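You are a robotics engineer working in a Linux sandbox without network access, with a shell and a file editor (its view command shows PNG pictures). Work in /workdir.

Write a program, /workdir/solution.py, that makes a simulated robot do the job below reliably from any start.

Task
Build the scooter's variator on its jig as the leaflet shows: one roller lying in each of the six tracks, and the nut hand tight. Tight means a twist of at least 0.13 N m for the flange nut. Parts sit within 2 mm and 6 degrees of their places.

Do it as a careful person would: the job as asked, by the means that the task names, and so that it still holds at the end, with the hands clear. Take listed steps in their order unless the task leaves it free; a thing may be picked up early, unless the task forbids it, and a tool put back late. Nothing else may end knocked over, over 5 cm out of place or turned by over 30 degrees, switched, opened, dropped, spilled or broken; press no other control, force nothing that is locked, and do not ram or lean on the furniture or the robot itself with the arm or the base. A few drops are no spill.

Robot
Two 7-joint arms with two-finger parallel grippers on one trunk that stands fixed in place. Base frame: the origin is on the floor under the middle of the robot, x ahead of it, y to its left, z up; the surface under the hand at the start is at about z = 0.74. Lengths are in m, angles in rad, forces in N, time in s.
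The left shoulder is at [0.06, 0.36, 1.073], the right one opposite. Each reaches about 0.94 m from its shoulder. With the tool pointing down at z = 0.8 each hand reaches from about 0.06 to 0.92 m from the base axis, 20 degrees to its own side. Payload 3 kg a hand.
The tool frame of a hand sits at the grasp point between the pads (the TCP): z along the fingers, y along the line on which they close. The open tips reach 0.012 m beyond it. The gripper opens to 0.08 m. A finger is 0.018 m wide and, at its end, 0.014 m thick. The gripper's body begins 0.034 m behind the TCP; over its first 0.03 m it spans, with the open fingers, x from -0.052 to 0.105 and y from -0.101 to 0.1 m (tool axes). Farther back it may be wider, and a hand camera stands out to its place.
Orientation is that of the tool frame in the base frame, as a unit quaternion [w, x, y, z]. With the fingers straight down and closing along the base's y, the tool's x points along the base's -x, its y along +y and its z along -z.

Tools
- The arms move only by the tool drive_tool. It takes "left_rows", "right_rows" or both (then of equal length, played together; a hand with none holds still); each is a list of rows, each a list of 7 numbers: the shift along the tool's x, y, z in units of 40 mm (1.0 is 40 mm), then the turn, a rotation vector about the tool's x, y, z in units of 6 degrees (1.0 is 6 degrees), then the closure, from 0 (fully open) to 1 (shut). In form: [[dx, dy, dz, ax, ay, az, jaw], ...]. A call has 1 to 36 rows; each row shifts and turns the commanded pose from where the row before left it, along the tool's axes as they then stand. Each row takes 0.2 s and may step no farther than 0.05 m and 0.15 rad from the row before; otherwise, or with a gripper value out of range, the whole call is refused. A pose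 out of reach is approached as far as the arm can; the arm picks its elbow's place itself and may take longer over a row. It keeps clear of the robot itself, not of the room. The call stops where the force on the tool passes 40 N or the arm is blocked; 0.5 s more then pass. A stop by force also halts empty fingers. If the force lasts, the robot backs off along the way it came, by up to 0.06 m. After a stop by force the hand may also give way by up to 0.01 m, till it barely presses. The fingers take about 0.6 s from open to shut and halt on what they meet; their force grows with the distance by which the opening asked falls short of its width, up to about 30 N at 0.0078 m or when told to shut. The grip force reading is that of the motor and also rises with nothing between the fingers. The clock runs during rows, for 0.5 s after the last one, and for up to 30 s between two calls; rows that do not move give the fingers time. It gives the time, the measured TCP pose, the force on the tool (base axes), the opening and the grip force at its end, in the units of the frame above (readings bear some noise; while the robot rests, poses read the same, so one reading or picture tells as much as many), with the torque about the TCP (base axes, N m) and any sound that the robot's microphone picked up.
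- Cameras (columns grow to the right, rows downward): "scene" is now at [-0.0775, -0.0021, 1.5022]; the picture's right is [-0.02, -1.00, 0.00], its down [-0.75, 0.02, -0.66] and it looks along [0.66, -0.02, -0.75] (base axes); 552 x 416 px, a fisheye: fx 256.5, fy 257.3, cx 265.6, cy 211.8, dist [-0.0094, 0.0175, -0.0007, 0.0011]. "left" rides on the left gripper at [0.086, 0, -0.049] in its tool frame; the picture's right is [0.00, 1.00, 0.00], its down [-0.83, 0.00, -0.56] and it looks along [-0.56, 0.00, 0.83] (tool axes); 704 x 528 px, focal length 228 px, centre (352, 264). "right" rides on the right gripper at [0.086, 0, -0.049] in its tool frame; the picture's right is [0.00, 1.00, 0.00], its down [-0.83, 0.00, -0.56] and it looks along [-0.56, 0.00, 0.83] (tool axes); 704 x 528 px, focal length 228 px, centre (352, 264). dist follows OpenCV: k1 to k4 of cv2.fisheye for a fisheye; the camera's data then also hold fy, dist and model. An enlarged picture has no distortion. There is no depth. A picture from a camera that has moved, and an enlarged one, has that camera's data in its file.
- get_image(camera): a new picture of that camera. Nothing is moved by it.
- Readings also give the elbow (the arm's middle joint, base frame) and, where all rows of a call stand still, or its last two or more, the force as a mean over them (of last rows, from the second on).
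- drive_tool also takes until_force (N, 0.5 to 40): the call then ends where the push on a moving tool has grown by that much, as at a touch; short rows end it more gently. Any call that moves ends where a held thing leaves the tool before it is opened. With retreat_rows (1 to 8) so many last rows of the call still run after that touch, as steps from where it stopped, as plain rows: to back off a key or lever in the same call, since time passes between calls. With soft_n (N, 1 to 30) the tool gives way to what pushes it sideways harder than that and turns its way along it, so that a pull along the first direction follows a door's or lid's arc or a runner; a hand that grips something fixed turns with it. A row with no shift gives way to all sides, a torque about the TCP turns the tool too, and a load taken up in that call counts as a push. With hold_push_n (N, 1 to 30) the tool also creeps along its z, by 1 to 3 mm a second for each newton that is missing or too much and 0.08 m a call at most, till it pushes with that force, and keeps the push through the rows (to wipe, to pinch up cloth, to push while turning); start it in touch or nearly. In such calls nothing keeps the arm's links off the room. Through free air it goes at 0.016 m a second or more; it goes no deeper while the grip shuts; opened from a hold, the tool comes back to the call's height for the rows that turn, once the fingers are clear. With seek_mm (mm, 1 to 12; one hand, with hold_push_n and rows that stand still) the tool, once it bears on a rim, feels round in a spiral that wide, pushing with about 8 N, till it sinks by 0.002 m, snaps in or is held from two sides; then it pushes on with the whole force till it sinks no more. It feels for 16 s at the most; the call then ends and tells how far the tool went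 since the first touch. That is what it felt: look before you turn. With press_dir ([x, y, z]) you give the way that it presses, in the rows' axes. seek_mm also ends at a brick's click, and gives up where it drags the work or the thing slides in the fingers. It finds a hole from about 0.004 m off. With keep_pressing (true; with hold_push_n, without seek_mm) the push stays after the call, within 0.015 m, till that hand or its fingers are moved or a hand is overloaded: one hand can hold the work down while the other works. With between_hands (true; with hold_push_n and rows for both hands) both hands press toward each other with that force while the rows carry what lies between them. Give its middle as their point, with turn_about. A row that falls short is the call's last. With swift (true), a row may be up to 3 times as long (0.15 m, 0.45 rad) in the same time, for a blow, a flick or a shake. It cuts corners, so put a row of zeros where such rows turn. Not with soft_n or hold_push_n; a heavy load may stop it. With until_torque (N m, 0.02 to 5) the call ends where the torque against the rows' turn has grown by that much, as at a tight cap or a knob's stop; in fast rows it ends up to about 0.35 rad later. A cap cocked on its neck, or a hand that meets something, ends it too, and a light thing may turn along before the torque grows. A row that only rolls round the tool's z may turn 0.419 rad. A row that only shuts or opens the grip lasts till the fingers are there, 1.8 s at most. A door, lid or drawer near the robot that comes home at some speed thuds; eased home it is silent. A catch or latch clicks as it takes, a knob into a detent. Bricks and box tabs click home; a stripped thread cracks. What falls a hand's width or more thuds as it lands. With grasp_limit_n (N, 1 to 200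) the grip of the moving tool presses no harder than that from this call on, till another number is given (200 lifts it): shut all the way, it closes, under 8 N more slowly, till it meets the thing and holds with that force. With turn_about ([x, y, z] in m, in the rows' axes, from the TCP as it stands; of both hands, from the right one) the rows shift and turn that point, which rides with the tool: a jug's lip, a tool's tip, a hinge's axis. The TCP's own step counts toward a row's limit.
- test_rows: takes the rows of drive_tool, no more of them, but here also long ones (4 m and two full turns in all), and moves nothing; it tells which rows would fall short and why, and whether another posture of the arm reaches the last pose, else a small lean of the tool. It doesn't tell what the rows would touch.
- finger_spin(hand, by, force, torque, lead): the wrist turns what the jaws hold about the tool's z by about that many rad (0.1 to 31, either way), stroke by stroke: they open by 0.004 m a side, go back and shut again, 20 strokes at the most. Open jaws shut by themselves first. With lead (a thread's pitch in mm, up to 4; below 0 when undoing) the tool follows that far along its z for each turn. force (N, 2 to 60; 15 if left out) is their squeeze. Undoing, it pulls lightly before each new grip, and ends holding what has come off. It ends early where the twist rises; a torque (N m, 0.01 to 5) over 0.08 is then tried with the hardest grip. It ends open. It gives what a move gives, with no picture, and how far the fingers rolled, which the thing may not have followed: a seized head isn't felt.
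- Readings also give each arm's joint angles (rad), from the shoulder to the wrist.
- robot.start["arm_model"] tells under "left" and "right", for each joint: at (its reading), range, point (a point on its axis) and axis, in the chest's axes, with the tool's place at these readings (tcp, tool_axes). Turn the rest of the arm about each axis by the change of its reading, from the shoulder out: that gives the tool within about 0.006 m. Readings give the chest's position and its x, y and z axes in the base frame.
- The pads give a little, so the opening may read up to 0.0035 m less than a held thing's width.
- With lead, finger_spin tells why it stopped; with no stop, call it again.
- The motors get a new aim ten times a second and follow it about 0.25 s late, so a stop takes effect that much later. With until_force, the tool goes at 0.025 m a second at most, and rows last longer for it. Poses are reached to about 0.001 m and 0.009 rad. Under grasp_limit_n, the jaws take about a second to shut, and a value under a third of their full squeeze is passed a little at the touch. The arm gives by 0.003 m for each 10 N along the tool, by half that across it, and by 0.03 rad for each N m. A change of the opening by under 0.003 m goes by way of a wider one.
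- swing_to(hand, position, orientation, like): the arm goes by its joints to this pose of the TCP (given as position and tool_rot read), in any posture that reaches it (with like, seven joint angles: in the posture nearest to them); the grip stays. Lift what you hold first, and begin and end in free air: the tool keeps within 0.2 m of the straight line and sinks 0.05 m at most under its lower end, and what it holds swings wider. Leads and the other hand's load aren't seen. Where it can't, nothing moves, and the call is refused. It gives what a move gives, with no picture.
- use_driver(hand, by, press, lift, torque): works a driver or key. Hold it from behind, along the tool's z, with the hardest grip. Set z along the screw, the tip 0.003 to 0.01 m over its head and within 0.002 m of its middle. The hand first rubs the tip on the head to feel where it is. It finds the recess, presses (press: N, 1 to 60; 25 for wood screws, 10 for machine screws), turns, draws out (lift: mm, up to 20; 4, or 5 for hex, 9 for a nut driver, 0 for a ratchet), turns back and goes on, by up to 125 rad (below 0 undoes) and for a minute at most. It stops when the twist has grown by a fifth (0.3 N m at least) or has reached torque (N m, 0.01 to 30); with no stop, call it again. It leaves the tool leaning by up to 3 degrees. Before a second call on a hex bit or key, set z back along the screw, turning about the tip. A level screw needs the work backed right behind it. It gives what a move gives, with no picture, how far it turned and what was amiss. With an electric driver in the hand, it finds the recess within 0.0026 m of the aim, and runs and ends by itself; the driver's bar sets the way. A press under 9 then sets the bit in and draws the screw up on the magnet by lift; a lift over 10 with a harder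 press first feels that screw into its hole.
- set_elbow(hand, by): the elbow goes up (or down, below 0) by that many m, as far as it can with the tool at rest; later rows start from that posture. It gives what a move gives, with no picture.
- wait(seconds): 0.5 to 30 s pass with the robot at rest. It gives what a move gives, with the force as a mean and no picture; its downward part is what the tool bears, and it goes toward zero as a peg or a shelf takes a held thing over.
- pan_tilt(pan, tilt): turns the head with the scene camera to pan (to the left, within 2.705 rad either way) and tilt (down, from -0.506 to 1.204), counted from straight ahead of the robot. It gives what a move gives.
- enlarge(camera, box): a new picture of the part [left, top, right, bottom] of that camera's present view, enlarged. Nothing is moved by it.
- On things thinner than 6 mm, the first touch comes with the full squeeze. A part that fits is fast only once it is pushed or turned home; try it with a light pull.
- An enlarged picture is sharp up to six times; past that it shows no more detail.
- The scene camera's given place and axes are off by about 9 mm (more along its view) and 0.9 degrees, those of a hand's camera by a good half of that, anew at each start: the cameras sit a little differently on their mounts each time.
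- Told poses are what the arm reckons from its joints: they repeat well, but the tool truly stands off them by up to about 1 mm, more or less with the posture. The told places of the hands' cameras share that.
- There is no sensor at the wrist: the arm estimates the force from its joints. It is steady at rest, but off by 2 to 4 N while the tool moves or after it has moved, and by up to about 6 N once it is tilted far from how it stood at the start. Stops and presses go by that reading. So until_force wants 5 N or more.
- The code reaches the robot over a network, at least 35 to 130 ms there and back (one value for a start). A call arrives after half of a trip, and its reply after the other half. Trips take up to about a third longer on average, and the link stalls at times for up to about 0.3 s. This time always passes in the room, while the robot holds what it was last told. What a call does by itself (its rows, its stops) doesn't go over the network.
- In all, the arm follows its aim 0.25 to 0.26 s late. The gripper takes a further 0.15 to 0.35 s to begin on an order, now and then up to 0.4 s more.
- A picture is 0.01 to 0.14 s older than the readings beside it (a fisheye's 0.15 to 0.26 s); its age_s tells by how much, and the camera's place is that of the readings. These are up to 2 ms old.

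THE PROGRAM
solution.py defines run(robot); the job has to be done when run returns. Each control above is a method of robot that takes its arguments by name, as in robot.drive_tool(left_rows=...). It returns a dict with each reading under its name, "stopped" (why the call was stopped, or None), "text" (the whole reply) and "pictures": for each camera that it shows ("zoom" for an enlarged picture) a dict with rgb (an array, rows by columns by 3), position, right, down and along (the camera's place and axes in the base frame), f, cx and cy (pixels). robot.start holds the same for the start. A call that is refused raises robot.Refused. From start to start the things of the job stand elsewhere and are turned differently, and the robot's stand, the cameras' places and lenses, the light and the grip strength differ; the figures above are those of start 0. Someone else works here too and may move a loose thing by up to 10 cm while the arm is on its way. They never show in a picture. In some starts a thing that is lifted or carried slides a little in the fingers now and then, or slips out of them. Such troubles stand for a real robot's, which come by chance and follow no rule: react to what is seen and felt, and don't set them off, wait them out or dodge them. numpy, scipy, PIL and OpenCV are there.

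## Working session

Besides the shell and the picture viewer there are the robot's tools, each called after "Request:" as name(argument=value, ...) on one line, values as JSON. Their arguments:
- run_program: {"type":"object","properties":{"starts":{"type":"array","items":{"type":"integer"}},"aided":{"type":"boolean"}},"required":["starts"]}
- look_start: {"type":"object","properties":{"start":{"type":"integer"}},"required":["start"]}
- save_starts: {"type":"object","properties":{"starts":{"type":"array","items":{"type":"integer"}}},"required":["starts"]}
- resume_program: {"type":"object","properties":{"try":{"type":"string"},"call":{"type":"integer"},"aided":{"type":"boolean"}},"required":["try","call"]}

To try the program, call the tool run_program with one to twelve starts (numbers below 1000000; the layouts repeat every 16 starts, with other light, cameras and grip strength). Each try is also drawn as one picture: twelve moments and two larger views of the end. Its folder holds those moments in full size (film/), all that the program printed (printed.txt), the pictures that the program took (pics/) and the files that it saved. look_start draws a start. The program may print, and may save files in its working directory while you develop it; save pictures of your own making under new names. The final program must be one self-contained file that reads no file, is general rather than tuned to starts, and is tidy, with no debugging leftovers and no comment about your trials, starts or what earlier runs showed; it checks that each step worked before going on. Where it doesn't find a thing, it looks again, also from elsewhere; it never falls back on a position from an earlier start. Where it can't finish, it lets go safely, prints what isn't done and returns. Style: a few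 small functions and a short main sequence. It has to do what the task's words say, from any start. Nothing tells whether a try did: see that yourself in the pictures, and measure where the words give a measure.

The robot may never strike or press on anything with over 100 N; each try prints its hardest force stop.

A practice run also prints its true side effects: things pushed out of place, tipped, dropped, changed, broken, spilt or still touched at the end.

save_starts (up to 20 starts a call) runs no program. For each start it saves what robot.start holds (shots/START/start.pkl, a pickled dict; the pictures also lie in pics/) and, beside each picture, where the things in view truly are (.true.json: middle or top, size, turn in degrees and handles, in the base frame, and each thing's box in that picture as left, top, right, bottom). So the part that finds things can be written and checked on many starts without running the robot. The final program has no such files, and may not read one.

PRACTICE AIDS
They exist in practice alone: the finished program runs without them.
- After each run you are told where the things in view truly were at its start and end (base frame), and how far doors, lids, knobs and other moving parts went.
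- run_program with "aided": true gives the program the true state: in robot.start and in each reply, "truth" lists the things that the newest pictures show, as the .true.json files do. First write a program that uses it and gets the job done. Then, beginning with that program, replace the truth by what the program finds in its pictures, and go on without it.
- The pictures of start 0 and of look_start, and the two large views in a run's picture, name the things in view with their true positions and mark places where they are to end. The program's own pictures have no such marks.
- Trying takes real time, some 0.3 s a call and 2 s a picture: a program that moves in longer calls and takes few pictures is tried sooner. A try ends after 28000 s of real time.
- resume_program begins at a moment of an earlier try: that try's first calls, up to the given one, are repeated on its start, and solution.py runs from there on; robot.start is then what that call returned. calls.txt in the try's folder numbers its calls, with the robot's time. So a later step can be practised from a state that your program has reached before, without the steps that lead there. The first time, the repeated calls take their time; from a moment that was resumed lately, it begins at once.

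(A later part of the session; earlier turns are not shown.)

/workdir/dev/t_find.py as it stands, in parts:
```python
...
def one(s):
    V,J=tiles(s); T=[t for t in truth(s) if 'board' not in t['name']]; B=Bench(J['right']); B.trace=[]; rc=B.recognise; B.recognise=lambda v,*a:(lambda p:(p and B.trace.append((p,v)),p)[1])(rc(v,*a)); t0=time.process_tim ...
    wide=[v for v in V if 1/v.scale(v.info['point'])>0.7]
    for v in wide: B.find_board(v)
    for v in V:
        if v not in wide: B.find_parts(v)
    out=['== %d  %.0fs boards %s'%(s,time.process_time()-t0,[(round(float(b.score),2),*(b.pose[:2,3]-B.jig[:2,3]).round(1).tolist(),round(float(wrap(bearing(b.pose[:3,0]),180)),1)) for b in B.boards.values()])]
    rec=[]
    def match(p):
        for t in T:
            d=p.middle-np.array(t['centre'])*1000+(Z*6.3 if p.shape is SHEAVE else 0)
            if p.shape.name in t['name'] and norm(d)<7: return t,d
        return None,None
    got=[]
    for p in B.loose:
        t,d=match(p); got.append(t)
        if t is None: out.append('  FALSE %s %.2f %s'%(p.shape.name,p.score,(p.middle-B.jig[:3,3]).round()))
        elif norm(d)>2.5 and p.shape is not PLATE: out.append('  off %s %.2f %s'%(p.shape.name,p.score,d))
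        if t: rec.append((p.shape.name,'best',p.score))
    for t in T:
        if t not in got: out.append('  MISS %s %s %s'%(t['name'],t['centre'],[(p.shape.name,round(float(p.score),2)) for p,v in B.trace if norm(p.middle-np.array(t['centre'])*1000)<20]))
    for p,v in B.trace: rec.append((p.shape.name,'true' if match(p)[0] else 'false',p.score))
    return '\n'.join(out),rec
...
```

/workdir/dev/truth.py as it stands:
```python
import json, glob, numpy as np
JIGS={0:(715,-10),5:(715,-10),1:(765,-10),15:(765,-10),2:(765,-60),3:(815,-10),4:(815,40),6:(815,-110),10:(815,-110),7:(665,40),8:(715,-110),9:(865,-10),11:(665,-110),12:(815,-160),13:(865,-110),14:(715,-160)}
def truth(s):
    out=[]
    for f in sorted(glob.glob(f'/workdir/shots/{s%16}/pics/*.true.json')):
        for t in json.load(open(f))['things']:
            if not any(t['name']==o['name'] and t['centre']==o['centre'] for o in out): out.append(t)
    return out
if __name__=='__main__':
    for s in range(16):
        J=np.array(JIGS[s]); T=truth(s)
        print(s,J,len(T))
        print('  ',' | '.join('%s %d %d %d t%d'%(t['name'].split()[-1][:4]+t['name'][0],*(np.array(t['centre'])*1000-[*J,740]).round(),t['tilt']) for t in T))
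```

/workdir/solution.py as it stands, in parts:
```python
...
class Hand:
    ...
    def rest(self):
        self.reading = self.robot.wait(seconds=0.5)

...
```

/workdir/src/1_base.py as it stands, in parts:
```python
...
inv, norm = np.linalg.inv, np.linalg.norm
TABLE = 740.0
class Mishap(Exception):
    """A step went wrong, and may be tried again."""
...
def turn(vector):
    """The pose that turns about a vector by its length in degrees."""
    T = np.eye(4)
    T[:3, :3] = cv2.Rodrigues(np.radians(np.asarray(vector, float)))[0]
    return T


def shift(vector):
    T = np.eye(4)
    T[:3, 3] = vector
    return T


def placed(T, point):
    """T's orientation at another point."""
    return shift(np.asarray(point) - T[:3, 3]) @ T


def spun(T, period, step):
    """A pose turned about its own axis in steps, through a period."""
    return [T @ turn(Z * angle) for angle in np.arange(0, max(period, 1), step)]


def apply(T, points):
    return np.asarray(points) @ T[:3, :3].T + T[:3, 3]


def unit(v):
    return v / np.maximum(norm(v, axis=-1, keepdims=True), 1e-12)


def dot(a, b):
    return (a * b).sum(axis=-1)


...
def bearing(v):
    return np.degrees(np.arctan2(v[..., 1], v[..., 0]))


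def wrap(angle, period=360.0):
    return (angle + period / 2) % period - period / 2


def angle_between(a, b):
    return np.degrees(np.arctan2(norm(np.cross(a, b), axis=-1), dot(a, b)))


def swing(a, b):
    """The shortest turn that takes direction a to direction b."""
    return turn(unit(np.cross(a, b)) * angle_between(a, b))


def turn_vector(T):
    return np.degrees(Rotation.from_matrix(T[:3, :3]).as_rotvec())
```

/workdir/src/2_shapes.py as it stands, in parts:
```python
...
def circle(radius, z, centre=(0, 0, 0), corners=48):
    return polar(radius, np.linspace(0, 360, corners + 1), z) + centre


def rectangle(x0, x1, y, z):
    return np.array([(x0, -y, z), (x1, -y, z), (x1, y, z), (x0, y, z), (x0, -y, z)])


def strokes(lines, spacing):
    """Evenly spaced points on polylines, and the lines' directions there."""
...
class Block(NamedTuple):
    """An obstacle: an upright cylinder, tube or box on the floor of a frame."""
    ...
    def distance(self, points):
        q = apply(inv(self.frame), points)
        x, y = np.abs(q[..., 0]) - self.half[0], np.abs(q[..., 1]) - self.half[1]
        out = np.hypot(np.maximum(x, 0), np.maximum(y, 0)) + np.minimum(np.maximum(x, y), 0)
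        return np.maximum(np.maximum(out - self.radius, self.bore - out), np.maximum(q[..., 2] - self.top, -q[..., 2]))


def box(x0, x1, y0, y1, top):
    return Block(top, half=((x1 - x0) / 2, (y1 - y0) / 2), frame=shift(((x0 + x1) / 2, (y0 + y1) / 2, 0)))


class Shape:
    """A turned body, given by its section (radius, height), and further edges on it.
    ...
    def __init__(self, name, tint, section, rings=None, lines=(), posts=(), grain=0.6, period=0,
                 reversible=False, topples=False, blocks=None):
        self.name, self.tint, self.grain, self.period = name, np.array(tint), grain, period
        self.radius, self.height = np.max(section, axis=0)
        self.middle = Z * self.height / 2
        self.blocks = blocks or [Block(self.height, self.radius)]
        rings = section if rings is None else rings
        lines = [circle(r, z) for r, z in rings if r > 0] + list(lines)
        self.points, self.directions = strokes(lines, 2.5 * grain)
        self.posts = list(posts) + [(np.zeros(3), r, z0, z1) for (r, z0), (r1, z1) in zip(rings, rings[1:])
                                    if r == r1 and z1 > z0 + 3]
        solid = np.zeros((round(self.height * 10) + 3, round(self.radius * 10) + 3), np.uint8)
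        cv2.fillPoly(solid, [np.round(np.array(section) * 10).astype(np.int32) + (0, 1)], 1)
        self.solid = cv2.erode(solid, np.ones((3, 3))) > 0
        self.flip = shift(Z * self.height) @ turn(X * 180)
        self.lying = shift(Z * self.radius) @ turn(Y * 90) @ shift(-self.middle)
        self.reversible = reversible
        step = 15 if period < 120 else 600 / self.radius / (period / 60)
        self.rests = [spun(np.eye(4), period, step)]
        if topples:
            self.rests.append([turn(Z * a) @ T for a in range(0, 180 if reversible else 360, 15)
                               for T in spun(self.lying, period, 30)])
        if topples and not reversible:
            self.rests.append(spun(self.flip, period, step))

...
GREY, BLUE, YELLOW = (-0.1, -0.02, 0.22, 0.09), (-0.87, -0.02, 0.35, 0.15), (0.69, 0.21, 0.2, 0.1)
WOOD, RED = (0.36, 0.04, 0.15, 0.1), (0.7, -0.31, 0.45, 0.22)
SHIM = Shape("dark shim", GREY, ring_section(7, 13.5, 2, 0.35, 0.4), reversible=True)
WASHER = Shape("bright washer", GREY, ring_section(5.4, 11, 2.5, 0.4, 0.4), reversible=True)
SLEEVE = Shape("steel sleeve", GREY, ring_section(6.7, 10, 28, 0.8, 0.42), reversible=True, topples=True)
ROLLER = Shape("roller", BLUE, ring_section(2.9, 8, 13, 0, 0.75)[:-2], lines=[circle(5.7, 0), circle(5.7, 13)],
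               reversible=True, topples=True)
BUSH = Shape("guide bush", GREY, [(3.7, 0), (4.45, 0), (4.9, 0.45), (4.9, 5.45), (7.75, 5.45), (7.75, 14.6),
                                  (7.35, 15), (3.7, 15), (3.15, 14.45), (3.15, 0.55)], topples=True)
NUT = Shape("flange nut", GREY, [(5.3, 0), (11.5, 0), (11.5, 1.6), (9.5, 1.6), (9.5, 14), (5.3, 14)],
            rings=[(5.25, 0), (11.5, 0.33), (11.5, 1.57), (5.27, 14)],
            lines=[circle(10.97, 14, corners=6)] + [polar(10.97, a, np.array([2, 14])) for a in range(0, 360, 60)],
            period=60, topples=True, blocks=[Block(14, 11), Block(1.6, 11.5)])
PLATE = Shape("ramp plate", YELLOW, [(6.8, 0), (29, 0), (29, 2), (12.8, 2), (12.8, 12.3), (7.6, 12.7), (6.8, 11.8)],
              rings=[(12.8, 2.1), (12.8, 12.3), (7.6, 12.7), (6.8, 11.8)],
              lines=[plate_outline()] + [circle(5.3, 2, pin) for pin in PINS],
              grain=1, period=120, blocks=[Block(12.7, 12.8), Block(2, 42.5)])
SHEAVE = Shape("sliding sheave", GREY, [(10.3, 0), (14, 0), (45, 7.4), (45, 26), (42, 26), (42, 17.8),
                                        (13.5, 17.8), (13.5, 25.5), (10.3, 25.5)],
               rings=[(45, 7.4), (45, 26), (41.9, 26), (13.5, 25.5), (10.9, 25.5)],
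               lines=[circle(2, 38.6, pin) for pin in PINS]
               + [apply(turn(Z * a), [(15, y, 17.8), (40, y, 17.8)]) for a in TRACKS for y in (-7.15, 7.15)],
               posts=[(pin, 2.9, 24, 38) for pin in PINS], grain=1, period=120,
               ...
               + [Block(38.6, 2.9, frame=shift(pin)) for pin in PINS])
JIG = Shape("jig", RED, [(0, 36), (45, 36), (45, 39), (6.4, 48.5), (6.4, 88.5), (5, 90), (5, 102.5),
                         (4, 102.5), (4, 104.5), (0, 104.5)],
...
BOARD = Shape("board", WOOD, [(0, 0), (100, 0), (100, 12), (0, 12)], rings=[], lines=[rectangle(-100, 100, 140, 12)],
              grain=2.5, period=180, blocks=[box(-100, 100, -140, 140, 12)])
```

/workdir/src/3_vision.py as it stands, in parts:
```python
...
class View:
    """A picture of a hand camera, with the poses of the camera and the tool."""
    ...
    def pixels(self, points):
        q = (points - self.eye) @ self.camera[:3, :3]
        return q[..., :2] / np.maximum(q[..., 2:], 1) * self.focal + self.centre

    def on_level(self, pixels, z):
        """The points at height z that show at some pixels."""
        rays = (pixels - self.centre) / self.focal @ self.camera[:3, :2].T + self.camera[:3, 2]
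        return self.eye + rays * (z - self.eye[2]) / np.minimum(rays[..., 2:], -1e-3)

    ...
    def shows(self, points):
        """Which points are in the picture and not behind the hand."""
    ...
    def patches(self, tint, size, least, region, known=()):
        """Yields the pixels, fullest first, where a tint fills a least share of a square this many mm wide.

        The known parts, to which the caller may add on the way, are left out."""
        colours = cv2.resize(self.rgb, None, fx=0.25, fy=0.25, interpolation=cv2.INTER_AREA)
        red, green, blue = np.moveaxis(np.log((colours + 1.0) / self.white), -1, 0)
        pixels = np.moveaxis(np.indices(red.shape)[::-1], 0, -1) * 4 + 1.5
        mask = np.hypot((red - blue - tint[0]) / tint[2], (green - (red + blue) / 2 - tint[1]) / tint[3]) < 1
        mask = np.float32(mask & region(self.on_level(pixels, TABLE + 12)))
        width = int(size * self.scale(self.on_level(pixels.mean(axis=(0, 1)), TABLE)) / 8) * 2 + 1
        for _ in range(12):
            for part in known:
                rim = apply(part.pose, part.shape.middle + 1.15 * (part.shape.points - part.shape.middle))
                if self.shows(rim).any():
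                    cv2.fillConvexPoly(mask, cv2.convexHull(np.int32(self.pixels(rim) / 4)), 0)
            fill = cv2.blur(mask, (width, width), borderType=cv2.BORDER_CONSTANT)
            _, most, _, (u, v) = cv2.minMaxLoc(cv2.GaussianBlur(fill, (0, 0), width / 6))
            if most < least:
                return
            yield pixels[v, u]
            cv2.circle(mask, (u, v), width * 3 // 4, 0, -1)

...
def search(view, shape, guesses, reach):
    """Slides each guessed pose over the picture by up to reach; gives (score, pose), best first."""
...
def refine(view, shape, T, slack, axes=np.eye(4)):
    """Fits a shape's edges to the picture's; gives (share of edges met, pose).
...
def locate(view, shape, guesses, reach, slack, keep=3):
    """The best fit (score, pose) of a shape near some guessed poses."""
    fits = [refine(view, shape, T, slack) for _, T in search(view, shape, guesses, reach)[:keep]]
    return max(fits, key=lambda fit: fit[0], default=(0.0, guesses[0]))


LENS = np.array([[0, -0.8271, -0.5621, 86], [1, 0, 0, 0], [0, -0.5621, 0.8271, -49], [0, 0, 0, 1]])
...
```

View /tmp/m.png

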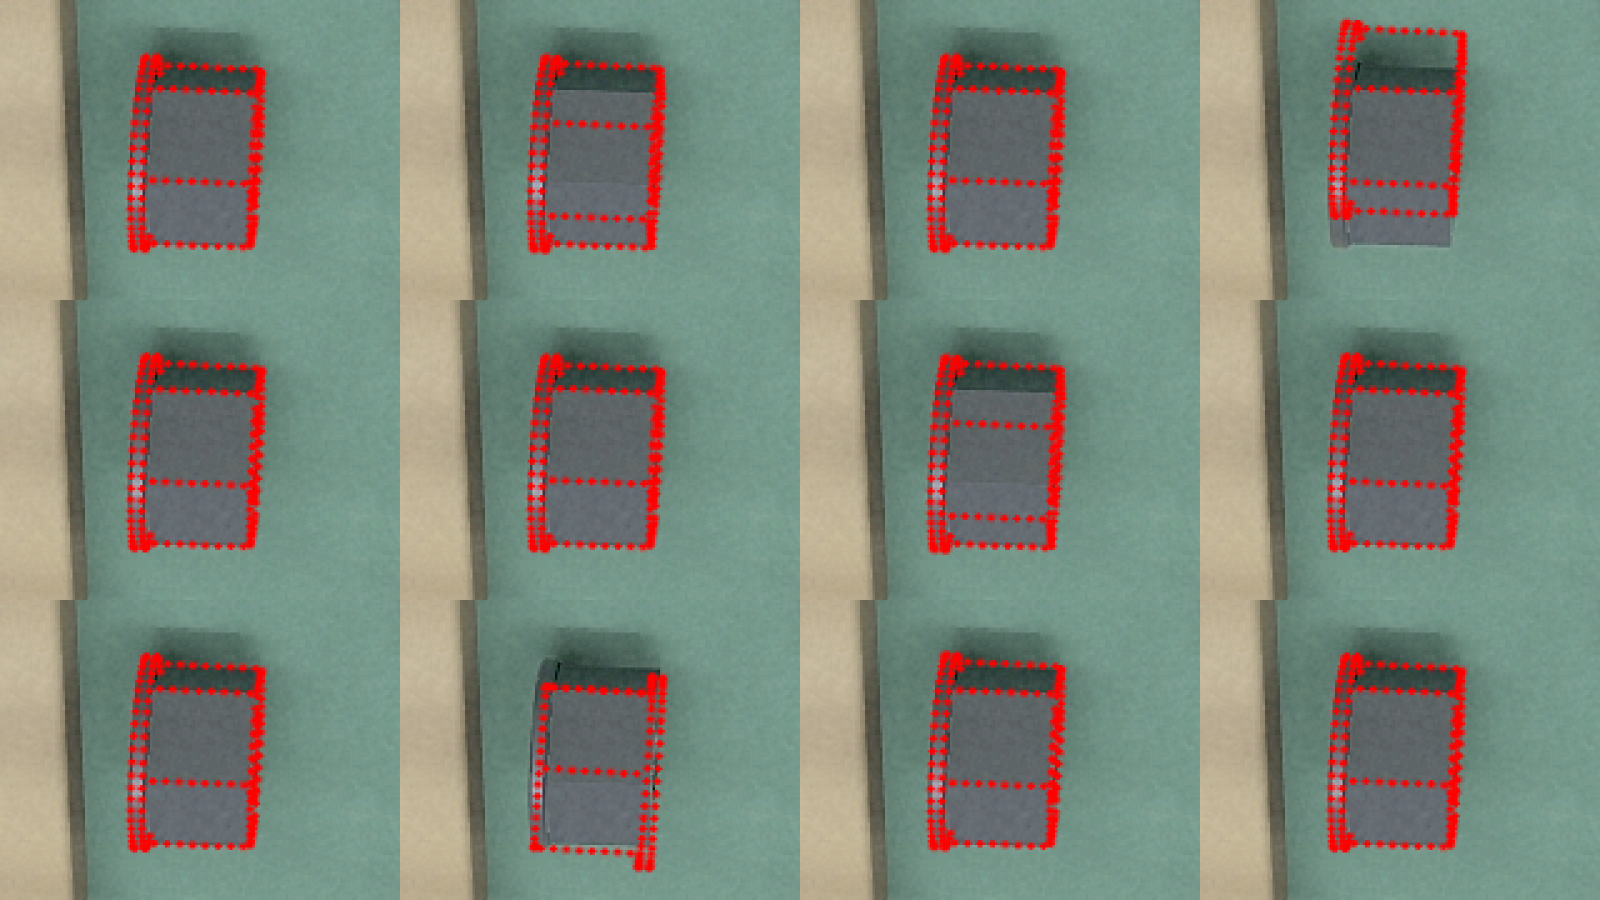

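```bash
cd /workdir; python3 - <<'E'
p='src/1_base.py'; s=open(p).read()
s=s.replace('''def spun(''','''def raised(T, height):
    return shift(Z * height) @ T


def spun(''')
s=s.replace('''def apply(T, points):
    return np.asarray(points) @ T[:3, :3].T + T[:3, 3]
''','''def apply(T, points):
    """Points moved by a pose, or by each of a stack of poses."""
    moved = np.asarray(points) @ np.swapaxes(T[..., :3, :3], -1, -2)
    return moved + (T[:3, 3] if T.ndim == 2 else T[..., None, :3, 3])


def lattice(xs, ys, zs):
    return np.array(list(itertools.product(xs, ys, zs)), float)
''')
open(p,'w').write(s)

p='src/2_shapes.py'; s=open(p).read()
s=s.replace('''        self.flip = shift(Z * self.height) @ turn(X * 180)
        self.lying = shift(Z * self.radius) @ turn(Y * 90) @ shift(-self.middle)
        self.reversible = reversible
''','''        flip = shift(Z * self.height) @ turn(X * 180)
        self.lying = shift(Z * self.radius) @ turn(Y * 90) @ shift(-self.middle)
        self.likenesses = np.array([T for end in [np.eye(4), flip][:1 + reversible]
                                    for T in spun(end, 360, period or 15)])
''')
s=s.replace("spun(self.flip, period, step)","spun(flip, period, step)").replace("spun(self.lying, period, 30)","spun(self.lying, period, 20)")
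s=s.replace('''JIG = Shape(''','''PIN = Shape("pin", GREY, [(0, 29), (2.9, 29), (2.9, 37.7), (2, 38.6), (0, 38.6)])
JIG = Shape(''')
open(p,'w').write(s)

p='src/3_vision.py'; s=open(p).read()
s=s.replace('''            for part in known:
                rim = apply(part.pose, part.shape.middle + 1.15 * (part.shape.points - part.shape.middle))
                if self.shows(rim).any():
                    cv2.fillConvexPoly(mask, cv2.convexHull(np.int32(self.pixels(rim) / 4)), 0)
''','''            for points in known:
                if self.shows(points).any():
                    cv2.fillConvexPoly(mask, cv2.convexHull(np.int32(self.pixels(points) / 4)), 0)
''').replace("The known parts, to which the caller may add on the way, are left out.","known: bodies (sets of points) to leave out; the caller may add to them on the way.")
open(p,'w').write(s)
E
cat > src/4_hand.py <<'E'
# --------------------------------------------------------------------- hands

OPENING = 7.0  # how much wider than a part the jaws stand around it

# Points on a finger, from its shut to its open place, and on the rest of the hand.
FINGER = np.vstack([[(side * x, y, z) for x, z in ((9, -7), (9, 0), (9, 7.5), (7.7, 10.7), (4.5, 12))
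                     for side in (-1, 1) for y in np.linspace(0, 14 + OPENING / 2, 5)],
                    lattice([0], np.linspace(0, 14 + OPENING / 2, 5), [12]),
                    lattice((-10, 0, 10), (0, 8, 16, 23), [-15]), lattice((-10, 0, 10), (0, 10, 20, 29), [-24])])
BODY = np.vstack([lattice((-14, -5, 5, 14), range(-100, 101, 10), [-31]),
                  lattice((-24, 24), range(-102, 103, 17), [-43]), lattice((-33, 33), range(-102, 103, 34), (-65, -95)),
                  lattice((-54, -43, -32), (-21, -7, 7, 21), [-42]), lattice([-56], (-21, 0, 21), (-58, -75)),
                  lattice((45, 58), (-20, 0, 20), [-55]), lattice((70, 82), range(-26, 27, 13), [-41]),
                  lattice((95, 107), range(-26, 27, 13), [-47]), lattice([115], (-26, 0, 26), [-75])]
                 + [circle(68, z, corners=8)[:-1] for z in (-125, -190, -255)])


def hand_points(gap):
    finger = FINGER + Y * gap / 2
    return np.vstack([finger, finger * (1, -1, 1), BODY])


def attitude(yaw, tip=0.0):
    """The tool pointing down, turned by yaw and tipped about its closing line (camera up)."""
    return turn(Z * yaw) @ turn(Y * (180 + tip))


def taut(heights):
    """The heights of a string pulled tight over some heights."""
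    string = heights.copy()
    for a, b in itertools.combinations(range(len(heights)), 2):
        string[a:b + 1] = np.maximum(string[a:b + 1], np.linspace(heights[a], heights[b], b - a + 1))
    return string


class Hand:
    """One arm with its gripper and camera."""

    def __init__(self, robot, side):
        self.robot, self.side = robot, side
        self.sign = 1 if side == "left" else -1
        self.shoulder = np.array([60, 360 * self.sign, 1073])
        self.home = shift((400, 480 * self.sign, 1000)) @ attitude(0)
        self.reading, self.jaw = robot.start, 0.0
        self.mount, self.offset, self.white = LENS, np.zeros(3), np.ones(3)
        self.aim = self.pose

    def read(self, name):
        return self.reading[f"{self.side}_{name}"]

    @property
    def pose(self):
        T = shift(np.array(self.read("position")) * 1000 + self.offset)
        T[:3, :3] = Rotation.from_quat(np.roll(self.read("tool_rot"), -1)).as_matrix()
        return T

    @property
    def gap(self):
        return self.read("width") * 1000

    def posture(self, T):
        """Shoulder to wrist distance, and the three wrist angles, with the elbow up."""
        z = T[..., :3, 2]
        forearm = flange = T[..., :3, 3] - 207 * z - self.shoulder
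        for _ in range(4):
            out = unit(forearm - z * dot(forearm, z)[..., None])
            wrist = flange - 88 * out
            length = norm(wrist, axis=-1)
            bend = 0.21 + np.arccos(np.minimum((length ** 2 + 392.8 ** 2 - 326.6 ** 2) / (785.6 * length), 1))
            hinge = unit(np.cross(Z, wrist))
            forearm = unit(wrist * np.cos(bend)[..., None] + np.cross(hinge, wrist) * np.sin(bend)[..., None])
        roll = -self.sign * np.degrees(np.arctan2(dot(T[..., :3, 1], out), -dot(T[..., :3, 0], out)))
        return length, angle_between(hinge, np.cross(out, z)), angle_between(forearm, z), wrap(roll + 45) - 45

    def strain(self, T):
        """How awkward poses are: 0 is easy, and 1 is the limit of the arm."""
        length, twist, bend, roll = self.posture(T)
        parts = [(length - 660) / 54, (360 - length) / 80, (twist - 25) / 75, (35 - bend) / 25,
                 (np.abs(roll + 45) - 115) / 40]
        return norm(np.maximum(parts, 0), axis=0)

    def split(self, T):
        """An orientation as a lean from straight down and a yaw within the wrist's range."""
        lean = swing(-Z, T[:3, 2])
        yaw = bearing(-(inv(lean) @ T)[:3, 0])
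        nominal = bearing(T[:3, 3] - self.shoulder) + self.sign * self.posture(T)[3]
        return turn_vector(lean), nominal + wrap(yaw - nominal)

    def path(self, start, end, step):
        """Poses from start to end, eased at both ends, that keep the wrist in its range."""
        (lean, yaw), (lean_end, yaw_end) = self.split(start), self.split(end)
        way = end[:3, 3] - start[:3, 3]
        ease = 0.7 if step > 10 else 0.0
        rows = max(norm(way) / step, np.hypot(norm(lean_end - lean), yaw_end - yaw) / 8)
        parts = np.linspace(0, 1, int(rows * (1 + 0.57 * ease)) + 2)[1:]
        return [shift(start[:3, 3] + way * s) @ turn(lean + (lean_end - lean) * s)
                @ attitude(yaw + (yaw_end - yaw) * s)
                for s in (1 - ease) * parts + ease * parts ** 2 * (3 - 2 * parts)]

    def rows(self, poses, stride):
        """The robot's rows for some poses, cut up where they would be too long."""
        rows = []
        for a, b in zip([self.aim] + poses, poses):
            way, rotation = (inv(a) @ b)[:3, 3], turn_vector(inv(a) @ b)
            count = int(max(norm(way) / 49, norm(rotation) / 8.5) / stride) + 1
            rows += [[*(apply(turn(-rotation * k / count), way) / count / 40).tolist(),
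                      *(rotation / count / 6).tolist(), self.jaw] for k in range(count)]
        return rows

    def play(self, poses, trust=0.0, **options):
        """Drives through the poses; gives the reason for a stop, if any.

        trust: the share by which the robot takes its next start from where the tool came to rest."""
        rows = self.rows(poses, 3 if options.get("swift") else 1)
        for k in range(0, len(rows), 36):
            self.reading = self.robot.drive_tool(**{f"{self.side}_rows": rows[k:k + 36]}, **options)
            if self.reading["stopped"]:
                self.aim = self.pose
                return self.reading["stopped"]
        miss = inv(poses[-1]) @ self.pose
        if norm(miss[:3, 3]) > 6:
            self.aim = self.pose
            return "out of reach"
        self.aim = poses[-1] @ shift(trust * miss[:3, 3]) @ turn(trust * turn_vector(miss))
        return None

    def follow(self, poses):
        """Drives through free air."""
        stop = self.play(poses + poses[-1:], 0.3)
        if stop:
            raise Mishap(f"the {self.side} hand was stopped: {stop}")

    def move(self, goal, step=45.0):
        self.follow(self.path(self.aim, goal, step))

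    def feel(self, goal, step=4.0, force=8.0):
        """Moves slowly till it touches something; gives the way that is left."""
        if not self.play(self.path(self.aim, goal, step), until_force=force):
            return 0.0
        return norm((goal - self.pose)[:3, 3])

    def travel(self, goal, blocks, load=FINGER[:0], land=True):
        """Goes to a pose, or else to just over it, as low as the blocks on the way allow."""
        poses = np.array([self.aim] + self.path(self.aim, goal, 45))
        points = apply(poses, np.vstack([hand_points(max(self.gap, 80 * (1 - self.jaw))), load]))
        floor = np.full(points.shape[:2], TABLE + 58)
        for block in blocks:
            foot = block.frame[2, 3]
            if foot + block.top > TABLE + 45:
                near = block.distance(points * (1, 1, 0) + Z * (foot + 1)) < 28
                floor[near] = np.maximum(floor[near], foot + block.top + 15)
        lifts = taut(np.maximum(floor - points[..., 2], 0).max(axis=1))
        route = [raised(T, lift) for T, lift in zip(poses, lifts)]
        self.follow(self.path(self.aim, route[0], 25) + route[1:] + self.path(route[-1], goal, 25)[:99 * land])

    def set_gap(self, gap, move=True):
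        self.jaw = float(np.clip(1 - gap / 80, 0, 1))
        if move:
            self.play([self.aim])

    def facing(self, point, distance, yaw, tip=0.0):
        """The nearest easy pose to that from which the camera faces a point."""
        camera = attitude(yaw, tip) @ self.mount
        T = placed(attitude(yaw, tip), point - distance * camera[:3, 2] - camera[:3, 3])
        back = unit((self.shoulder - point) * (1, 1, 0))
        poses = np.array([shift(back * pull) @ T for pull in range(0, 300, 10)])
        return poses[np.maximum(self.strain(poses), 0.8).argmin()]

    def look(self, point, radius):
        """An enlarged view of what lies within a radius of a point."""
        q = apply(inv(self.pose @ self.mount), np.vstack([circle(radius, 0), circle(0, radius / 2)]) + point)
        uv = np.clip(q[:, :2] / np.maximum(q[:, 2:], 1) * 228 + (352, 264), 0, (704, 528))
        half = np.array([352, 264]) * max(1 / 6, *np.ptp(uv, axis=0) / (704, 528))
        middle = np.clip((uv.min(axis=0) + uv.max(axis=0)) / 2, half, (704, 528) - half)
        frame = [*(middle - half).tolist(), *(middle + half).tolist()]
        picture = self.robot.enlarge(camera=self.side, box=frame)["pictures"]["zoom"]
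        lens = np.eye(4)
        lens[:3, :3] = Rotation.from_matrix(np.stack([picture[k] for k in ("right", "down", "along")], 1)).as_matrix()
        return View(picture, placed(lens @ inv(LENS), self.pose[:3, 3]), self.mount, self.gap, self.white)


E
cat > src/5_bench.py <<'E'
# ----------------------------------------------------------------- the bench

# In the jig's frame: its white label, the room that the work takes, and what stands behind it.
LABEL = strokes([rectangle(-68, -60, 47, 14.2)], 1)[0]
WORK = np.vstack([circle(47, 36), circle(47, 78), circle(8, 108)])
FURNITURE = [box(36, 450, -585, -214, 90), box(175, 450, -220, 240, 260), box(50, 450, 200, 390, 35),
             box(68, 450, 440, 700, 45)]
# The pegs and rails on the right and the left board, and how high parts lie on their pegs.
PEGS = {-1: [box(x - 5, x + 5, y - 9, y + 9, 17) for x in (0, 60) for y in (-80, 0, 80)]
        + [Block(19, 3, frame=shift((-60, y, 0))) for y in (-80, 0, 80)],
        1: [Block(26, 7, frame=shift((-60, y, 0))) for y in (-95, -30, 35, 100)]
        + [Block(26, 10, frame=shift((38, y, 0))) for y in (-65, 70)]}
STANDS = {SHIM: 10, WASHER: 10, PLATE: 11.5}


class Part:
    """A shape at a pose, and how well it fitted a picture there."""

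    def __init__(self, shape, pose, score=1.0):
        self.shape, self.pose, self.score = shape, pose, score
        self.middle = apply(pose, shape.middle)
        self.blocks = [block.moved(pose) for block in shape.blocks]
        self.hull = self.middle + 1.15 * (apply(pose, shape.points) - self.middle)

    def overlaps(self, other):
        return norm((self.middle - other.middle)[:2]) < max(self.shape.radius, other.shape.radius) + 3


def on_its_side(shape, T):
    """A lying part's pose, rolled so that its y is level, as the jaws will roll it."""
    roll = -np.degrees(np.arctan2(T[2, 1], -T[2, 0]))
    return T @ turn(Z * roll) if abs(T[2, 2]) < 0.5 and shape is not JIG else T


class Bench:
    """What is known of the table: the jig and what is built on it, the boards and the loose parts."""

    def __init__(self):
        self.jig, self.furniture, self.boards, self.loose, self.built = None, [], {}, [], []

    def set_jig(self, jig):
        self.jig = jig
        self.furniture = [block.moved(jig) for block in FURNITURE + JIG.blocks]

    def blocks(self, but=None):
        """All obstacles, but for one part."""
        parts = self.loose + self.built + list(self.boards.values())
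        return (self.furniture + [block for part in parts if part is not but for block in part.blocks]
                + [peg.moved(board.pose) for side, board in self.boards.items() for peg in PEGS[side]])

    def open_ground(self, points):
        """Which points lie over the table's top, clear of the furniture and of the jig's bright spots."""
        x, y, _ = np.moveaxis(apply(inv(self.jig), points.reshape(-1, 3)).reshape(points.shape), -1, 0)
        clear = [block.distance(points) > 0 for block in self.furniture[:len(FURNITURE)]]
        return np.all(clear + [np.abs(x + 22) < 208, np.abs(y) < 610,
                               np.hypot(np.abs(x) - 63, np.abs(y) - 78) > 9,
                               (np.abs(x + 63) > 9) | (np.abs(y) > 53)], axis=0)

    def supports(self, shape, view, pixel, height):
        """The points on which a part can rest if it shows at a pixel and its middle is so high."""
        slabs = [board.blocks[0] for board in self.boards.values()] + [JIG.blocks[0].moved(self.jig)]
        found = []
        for slab, lift in [(None, 0)] + [(slab, slab.top + stand) for slab in slabs
                                         for stand in {0, STANDS.get(shape, 0)}]:
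            point = view.on_level(pixel, TABLE + lift + height) * (1, 1, 0) + Z * (TABLE + 6)
            if slab.distance(point) < 4 if slab else all(other.distance(point) > -2 for other in slabs):
                found.append(point + Z * (lift - 6))
        return found

    def recognise(self, view, pixel, shapes, reach):
        """The part, of one of some shapes and at rest, that best fits the picture near a pixel."""
        trials = []
        for shape in shapes:
            for rests in shape.rests:
                height = apply(rests[0], shape.middle)[2]
                for point in self.supports(shape, view, pixel, height):
                    found = search(view, shape, [shift(point) @ T for T in rests], reach)
                    trials += [(score, shape, T) for score, T in found[:3]]
        parts = []
        for _, shape, T in sorted(trials, key=lambda trial: -trial[0])[:9]:
            sag = 6 if shape.period == 120 else 0.7
            tilt = sag if abs(T[2, 2]) > 0.5 else 5
            score, T = refine(view, shape, T, (5, 5, sag, tilt, tilt, 10))
            parts.append(Part(shape, on_its_side(shape, T), score))
        return max(parts, key=lambda part: part.score, default=None)

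    def find_board(self, view, side):
        for pixel in itertools.islice(view.patches(WOOD, 200, 0.5, self.open_ground), 1):
            point = view.on_level(pixel, TABLE + 12) - Z * 12
            guesses = [shift(point + X * x) @ T for T in BOARD.rests[0] for x in (-20, 20)]
            score, T = locate(view, BOARD, guesses, 45, (9, 9, 0.3, 0.1, 0.1, 3))
            if score > 0.5:
                self.boards[side] = Part(BOARD, T @ turn(Z * 180 * (T[0, 0] < 0)), score)

    def find_parts(self, view):
        """Takes note of the loose parts in a picture."""
        known = [apply(self.jig, WORK)] + [part.hull for part in self.loose if part.score > 0.7]
        for shapes in ([SHEAVE], [PLATE], [ROLLER], [BUSH, NUT, SLEEVE, SHIM, WASHER]):
            size, least, reach = (70, 0.3, 22) if shapes[0].period == 120 else (15, 0.15, 9)
            for pixel in view.patches(shapes[0].tint, size, least, self.open_ground, known):
                part = self.recognise(view, pixel, shapes, reach)
                if (part and part.score > (0.3 if part.shape is ROLLER else 0.42)
                        and view.shows(part.middle + circle(14, 0)).all()):
                    known.append(part.hull)
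                    if all(other.score < part.score for other in self.loose if other.overlaps(part)):
                        self.loose = [other for other in self.loose if not other.overlaps(part)] + [part]


E
export OMP_NUM_THREADS=1
sed -i "s/B=Bench(J\['right'\]);/B=Bench(); B.set_jig(J['right']);/; s/B.find_board(v)/B.find_board(v,1 if v.info['side']=='left' else -1)/" dev/t_find.py; time python3 dev/t_find.py | grep -v '^=='
```

```text
  MISS ramp plate [0.661, 0.195, 0.77] [('ramp plate', 0.71)]
  FALSE flange nut 0.42 [-236.  505.   12.]
  FALSE flange nut 0.42 [-236.  525.   12.]
  FALSE flange nut 0.44 [-237.  561.   12.]
  MISS ramp plate [0.706, 0.143, 0.77] [('ramp plate', 0.71)]
  FALSE flange nut 0.43 [-237.  512.   11.]
  FALSE flange nut 0.42 [-237.  538.   11.]
  FALSE flange nut 0.43 [-237.  575.   11.]
  FALSE roller 0.40 [  43. -207.    7.]
  MISS ramp plate [0.658, 0.196, 0.77] [('ramp plate', 0.7)]
  MISS roller weight [0.75, -0.216, 0.748] [('roller', 0.45), ('roller', 0.4)]
  FALSE bright washer 0.58 [-203.   41.    0.]
  FALSE guide bush 0.60 [-64. 373.  19.]
  FALSE guide bush 0.60 [-63. 392.  19.]
  FALSE flange nut 0.42 [-236.  559.   11.]
  MISS steel sleeve [0.51, -0.064, 0.754] [('bright washer', 0.58)]
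  MISS sliding sheave [0.668, 0.272, 0.771] [('sliding sheave', 0.87), ('sliding sheave', 0.87), ('sliding sheave', 0.85), ('sliding sheave', 0.86), ('guide bush', 0.42)]
  off guide bush 0.74 [-2.46  1.43  0.6 ]
  MISS ramp plate [0.753, 0.087, 0.77] [('ramp plate', 0.84), ('ramp plate', 0.83), ('ramp plate', 0.79), ('ramp plate', 0.75)]
  MISS ramp plate [0.618, 0.094, 0.77] [('ramp plate', 0.69)]
  FALSE flange nut 0.55 [-210.  253.   11.]
  MISS steel sleeve [0.66, 0.147, 0.75] [('flange nut', 0.55), ('flange nut', 0.48)]
  FALSE flange nut 0.42 [-237.  495.   11.]
  FALSE flange nut 0.43 [-237.  529.   11.]
  FALSE flange nut 0.42 [-237.  550.   11.]
  FALSE flange nut 0.43 [-236.  -12.   11.]
  FALSE flange nut 0.46 [-236.    3.   11.]
  MISS roller weight [0.737, -0.395, 0.76] [('roller', 0.69), ('roller', 0.62)]
bright washer   best 16 [0.75 0.78 0.79 0.8  0.8 ] true 33 [0.68 0.72 0.76 0.8  0.8 ] false 3 [0.35 0.38 0.51 0.56 0.58]
dark shim       best 16 [0.72 0.73 0.75 0.78 0.78] true 16 [0.72 0.73 0.75 0.78 0.78] false 1 [0.22 0.22 0.22 0.22 0.22]
flange nut      best 16 [0.54 0.59 0.71 0.79 0.83] true 21 [0.54 0.57 0.69 0.76 0.83] false 85 [0.2  0.27 0.4  0.5  0.55]
guide bush      best 48 [0.59 0.69 0.76 0.83 0.86] true 54 [0.59 0.69 0.76 0.84 0.95] false 71 [0.21 0.32 0.46 0.6  0.71]
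ramp plate      best 11 [0.67 0.71 0.73 0.74 0.77] true 20 [0.67 0.7  0.73 0.83 0.85]
roller          best 94 [0.4  0.54 0.63 0.73 0.8 ] true 163 [0.35 0.53 0.61 0.72 0.9 ] false 1 [0.4 0.4 0.4 0.4 0.4]
sliding sheave  best 15 [0.82 0.83 0.85 0.87 0.89] true 29 [0.74 0.82 0.86 0.89 0.91]
steel sleeve    best 14 [0.58 0.62 0.68 0.72 0.74] true 21 [0.58 0.61 0.68 0.72 0.74] false 61 [0.22 0.32 0.45 0.67 0.85]
real	0m41.324s
user	1m14.671s
sys	0m1.941s
```

```bash
cd /workdir; python3 - <<'E'
p='src/5_bench.py'; s=open(p).read()
a=s.index('    def recognise('); b=s.index('    def find_board(')
s=s[:a]+'''    def recognise(self, view, pixel, shape, reach):
        """The part of a shape, at rest in any way, that best fits the picture near a pixel."""
        sag = 6 if shape.period == 120 else 0.7
        fits = [(0.0, np.eye(4))]
        for rests in shape.rests:
            tilt = sag if abs(rests[0][2, 2]) > 0.5 else 5
            for point in self.supports(shape, view, pixel, apply(rests[0], shape.middle)[2]):
                fits.append(locate(view, shape, [shift(point) @ T for T in rests], reach, (5, 5, sag, tilt, tilt, 10)))
        score, T = max(fits, key=lambda fit: fit[0])
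        return Part(shape, on_its_side(T), score)

'''+s[b:]
a=s.index('    def find_parts(')
s=s[:a]+'''    def find_parts(self, view):
        """Takes note of the loose parts in a picture."""
        known = [apply(self.jig, WORK)] + [part.hull for part in self.loose if part.score > 0.7]
        for shapes in ([SHEAVE], [PLATE], [ROLLER], [BUSH, NUT, SLEEVE, SHIM, WASHER]):
            size, least, reach = (70, 0.3, 22) if shapes[0].period == 120 else (15, 0.15, 9)
            shapes = [shape for shape in shapes if self.missing(shape)]
            for pixel in view.patches(shapes[0].tint, size, least, self.open_ground, known) if shapes else ():
                parts = [self.recognise(view, pixel, shape, reach) for shape in shapes]
                parts = [part for part in parts if part.score > (0.3 if part.shape is ROLLER else 0.42)]
                known += [part.hull for part in sorted(parts, key=lambda part: part.score)[-1:]]
                self.sightings += [part for part in parts if self.open_ground(part.middle * (1, 1, 0) + Z * 750)
                                   and view.shows(part.middle + circle(14, 0)).all()]

    def forget(self, point, radius, axes=(1, 1, 0)):
        self.sightings = [part for part in self.sightings if norm((part.middle - point) * axes) > radius]


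'''
s=s.replace('''        self.jig, self.furniture, self.boards, self.loose, self.built = None, [], {}, [], []
''','''        self.jig, self.furniture, self.boards, self.sightings, self.built = None, [], {}, [], []

    def missing(self, shape):
        """How many parts of a shape are still to be built in."""
        return ORDER.count(shape) - sum(part.shape is shape for part in self.built)

    @property
    def loose(self):
        """The loose parts: the best sightings, one for each place and no more of a shape than there are."""
        parts = []
        for part in sorted(self.sightings, key=lambda part: -part.score):
            if (sum(other.shape is part.shape for other in parts) < self.missing(part.shape)
                    and not any(part.overlaps(other) for other in parts)):
                parts.append(part)
        return parts
''')
s=s.replace('''def on_its_side(shape, T):''','''def on_its_side(T):''').replace(" and shape is not JIG else T"," else T")
s=s.replace("STANDS = {SHIM: 10, WASHER: 10, PLATE: 11.5}\n","STANDS = {SHIM: 10, WASHER: 10, PLATE: 11.5}\nORDER = [SHIM, SLEEVE, SHEAVE] + [ROLLER] * 6 + [PLATE] + [BUSH] * 3 + [WASHER, NUT]\n")
s=s.replace("apply(inv(self.jig), points.reshape(-1, 3)).reshape(points.shape)","apply(inv(self.jig), points)")
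open(p,'w').write(s)
E
export OMP_NUM_THREADS=1; time python3 dev/t_find.py | cut -c1-150
```

```text
== 0  4s boards [(0.9, -75.0, -275.4, -0.1), (0.92, -94.7, 268.1, 4.3)]
  MISS ramp plate [0.661, 0.195, 0.77] [('ramp plate', 0.71)]
== 1  7s boards [(0.82, -75.1, -275.2, 0.3), (0.85, -74.8, 274.9, 0.1)]
== 2  6s boards [(0.84, -74.7, -275.5, 0.2), (0.89, -94.3, 266.3, 0.3)]
  MISS ramp plate [0.706, 0.143, 0.77] [('ramp plate', 0.71)]
== 3  5s boards [(0.9, -74.9, -275.4, 0.2), (0.87, -75.0, 274.5, 0.1)]
== 4  4s boards [(0.92, -75.3, -274.7, -0.0), (0.88, -75.9, 277.2, 0.0)]
== 5  4s boards [(0.92, -74.8, -275.4, -0.0), (0.89, -88.3, 274.3, -4.8)]
  FALSE roller 0.40 [  43. -207.    7.]
  MISS ramp plate [0.658, 0.196, 0.77] [('ramp plate', 0.7)]
  MISS roller weight [0.75, -0.216, 0.748] [('roller', 0.45), ('roller', 0.4)]
== 6  3s boards [(0.82, -75.1, -275.5, 0.2), (0.87, -75.1, 274.9, -0.0)]
== 7  4s boards [(0.89, -74.9, -275.1, -0.1), (0.9, -74.3, 275.1, 0.1)]
== 8  5s boards [(0.9, -75.0, -274.7, 0.1), (0.9, -90.5, 313.8, -3.1)]
  MISS sliding sheave [0.668, 0.272, 0.771] [('sliding sheave', 0.87), ('sliding sheave', 0.87), ('sliding sheave', 0.85), ('sliding sheave', 0.86)]
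== 9  3s boards [(0.81, -74.8, -275.4, 0.1), (0.9, -110.3, 285.5, -0.7)]
== 10  3s boards [(0.81, -75.0, -274.9, -0.1), (0.88, -97.1, 261.2, -0.2)]
  off guide bush 0.74 [-2.46  1.43  0.6 ]
  MISS ramp plate [0.753, 0.087, 0.77] [('ramp plate', 0.84), ('ramp plate', 0.83), ('ramp plate', 0.79), ('ramp plate', 0.75)]
== 11  5s boards [(0.75, -75.8, -275.0, -0.2), (0.8, -89.5, 266.3, 5.9)]
  MISS ramp plate [0.618, 0.094, 0.77] [('ramp plate', 0.69)]
== 12  3s boards [(0.88, -99.1, -272.2, -2.4), (0.92, -75.2, 274.2, 0.1)]
== 13  4s boards [(0.94, -74.8, -274.9, -0.1), (0.95, -74.8, 275.0, -0.1)]
== 14  4s boards [(0.92, -75.2, -275.7, 0.2), (0.9, -76.0, 274.8, -0.2)]
== 15  5s boards [(0.83, -75.7, -275.8, -0.3), (0.85, -74.3, 274.4, 0.2)]
  MISS roller weight [0.737, -0.395, 0.76] [('roller', 0.69), ('roller', 0.62)]
bright washer   best 16 [0.75 0.78 0.79 0.8  0.8 ] true 29 [0.68 0.71 0.78 0.8  0.8 ] false 211 [0.03 0.05 0.32 0.51 0.65]
dark shim       best 16 [0.72 0.73 0.75 0.78 0.78] true 16 [0.72 0.73 0.75 0.78 0.78] false 224 [0.03 0.04 0.23 0.37 0.47]
flange nut      best 16 [0.54 0.59 0.71 0.79 0.83] true 21 [0.54 0.57 0.69 0.76 0.83] false 219 [0.2  0.26 0.38 0.51 0.67]
guide bush      best 48 [0.59 0.69 0.76 0.83 0.86] true 54 [0.59 0.69 0.76 0.84 0.95] false 186 [0.17 0.26 0.39 0.51 0.68]
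ramp plate      best 11 [0.67 0.71 0.73 0.74 0.77] true 20 [0.67 0.7  0.73 0.83 0.85]
roller          best 94 [0.4  0.54 0.63 0.73 0.8 ] true 163 [0.35 0.53 0.61 0.72 0.9 ] false 1 [0.4 0.4 0.4 0.4 0.4]
sliding sheave  best 15 [0.82 0.83 0.85 0.87 0.89] true 29 [0.74 0.82 0.86 0.89 0.91]
steel sleeve    best 16 [0.53 0.57 0.67 0.72 0.74] true 25 [0.41 0.57 0.66 0.72 0.74] false 215 [0.04 0.12 0.31 0.44 0.85]
real	0m41.063s
user	1m10.980s
sys	0m1.643s
```

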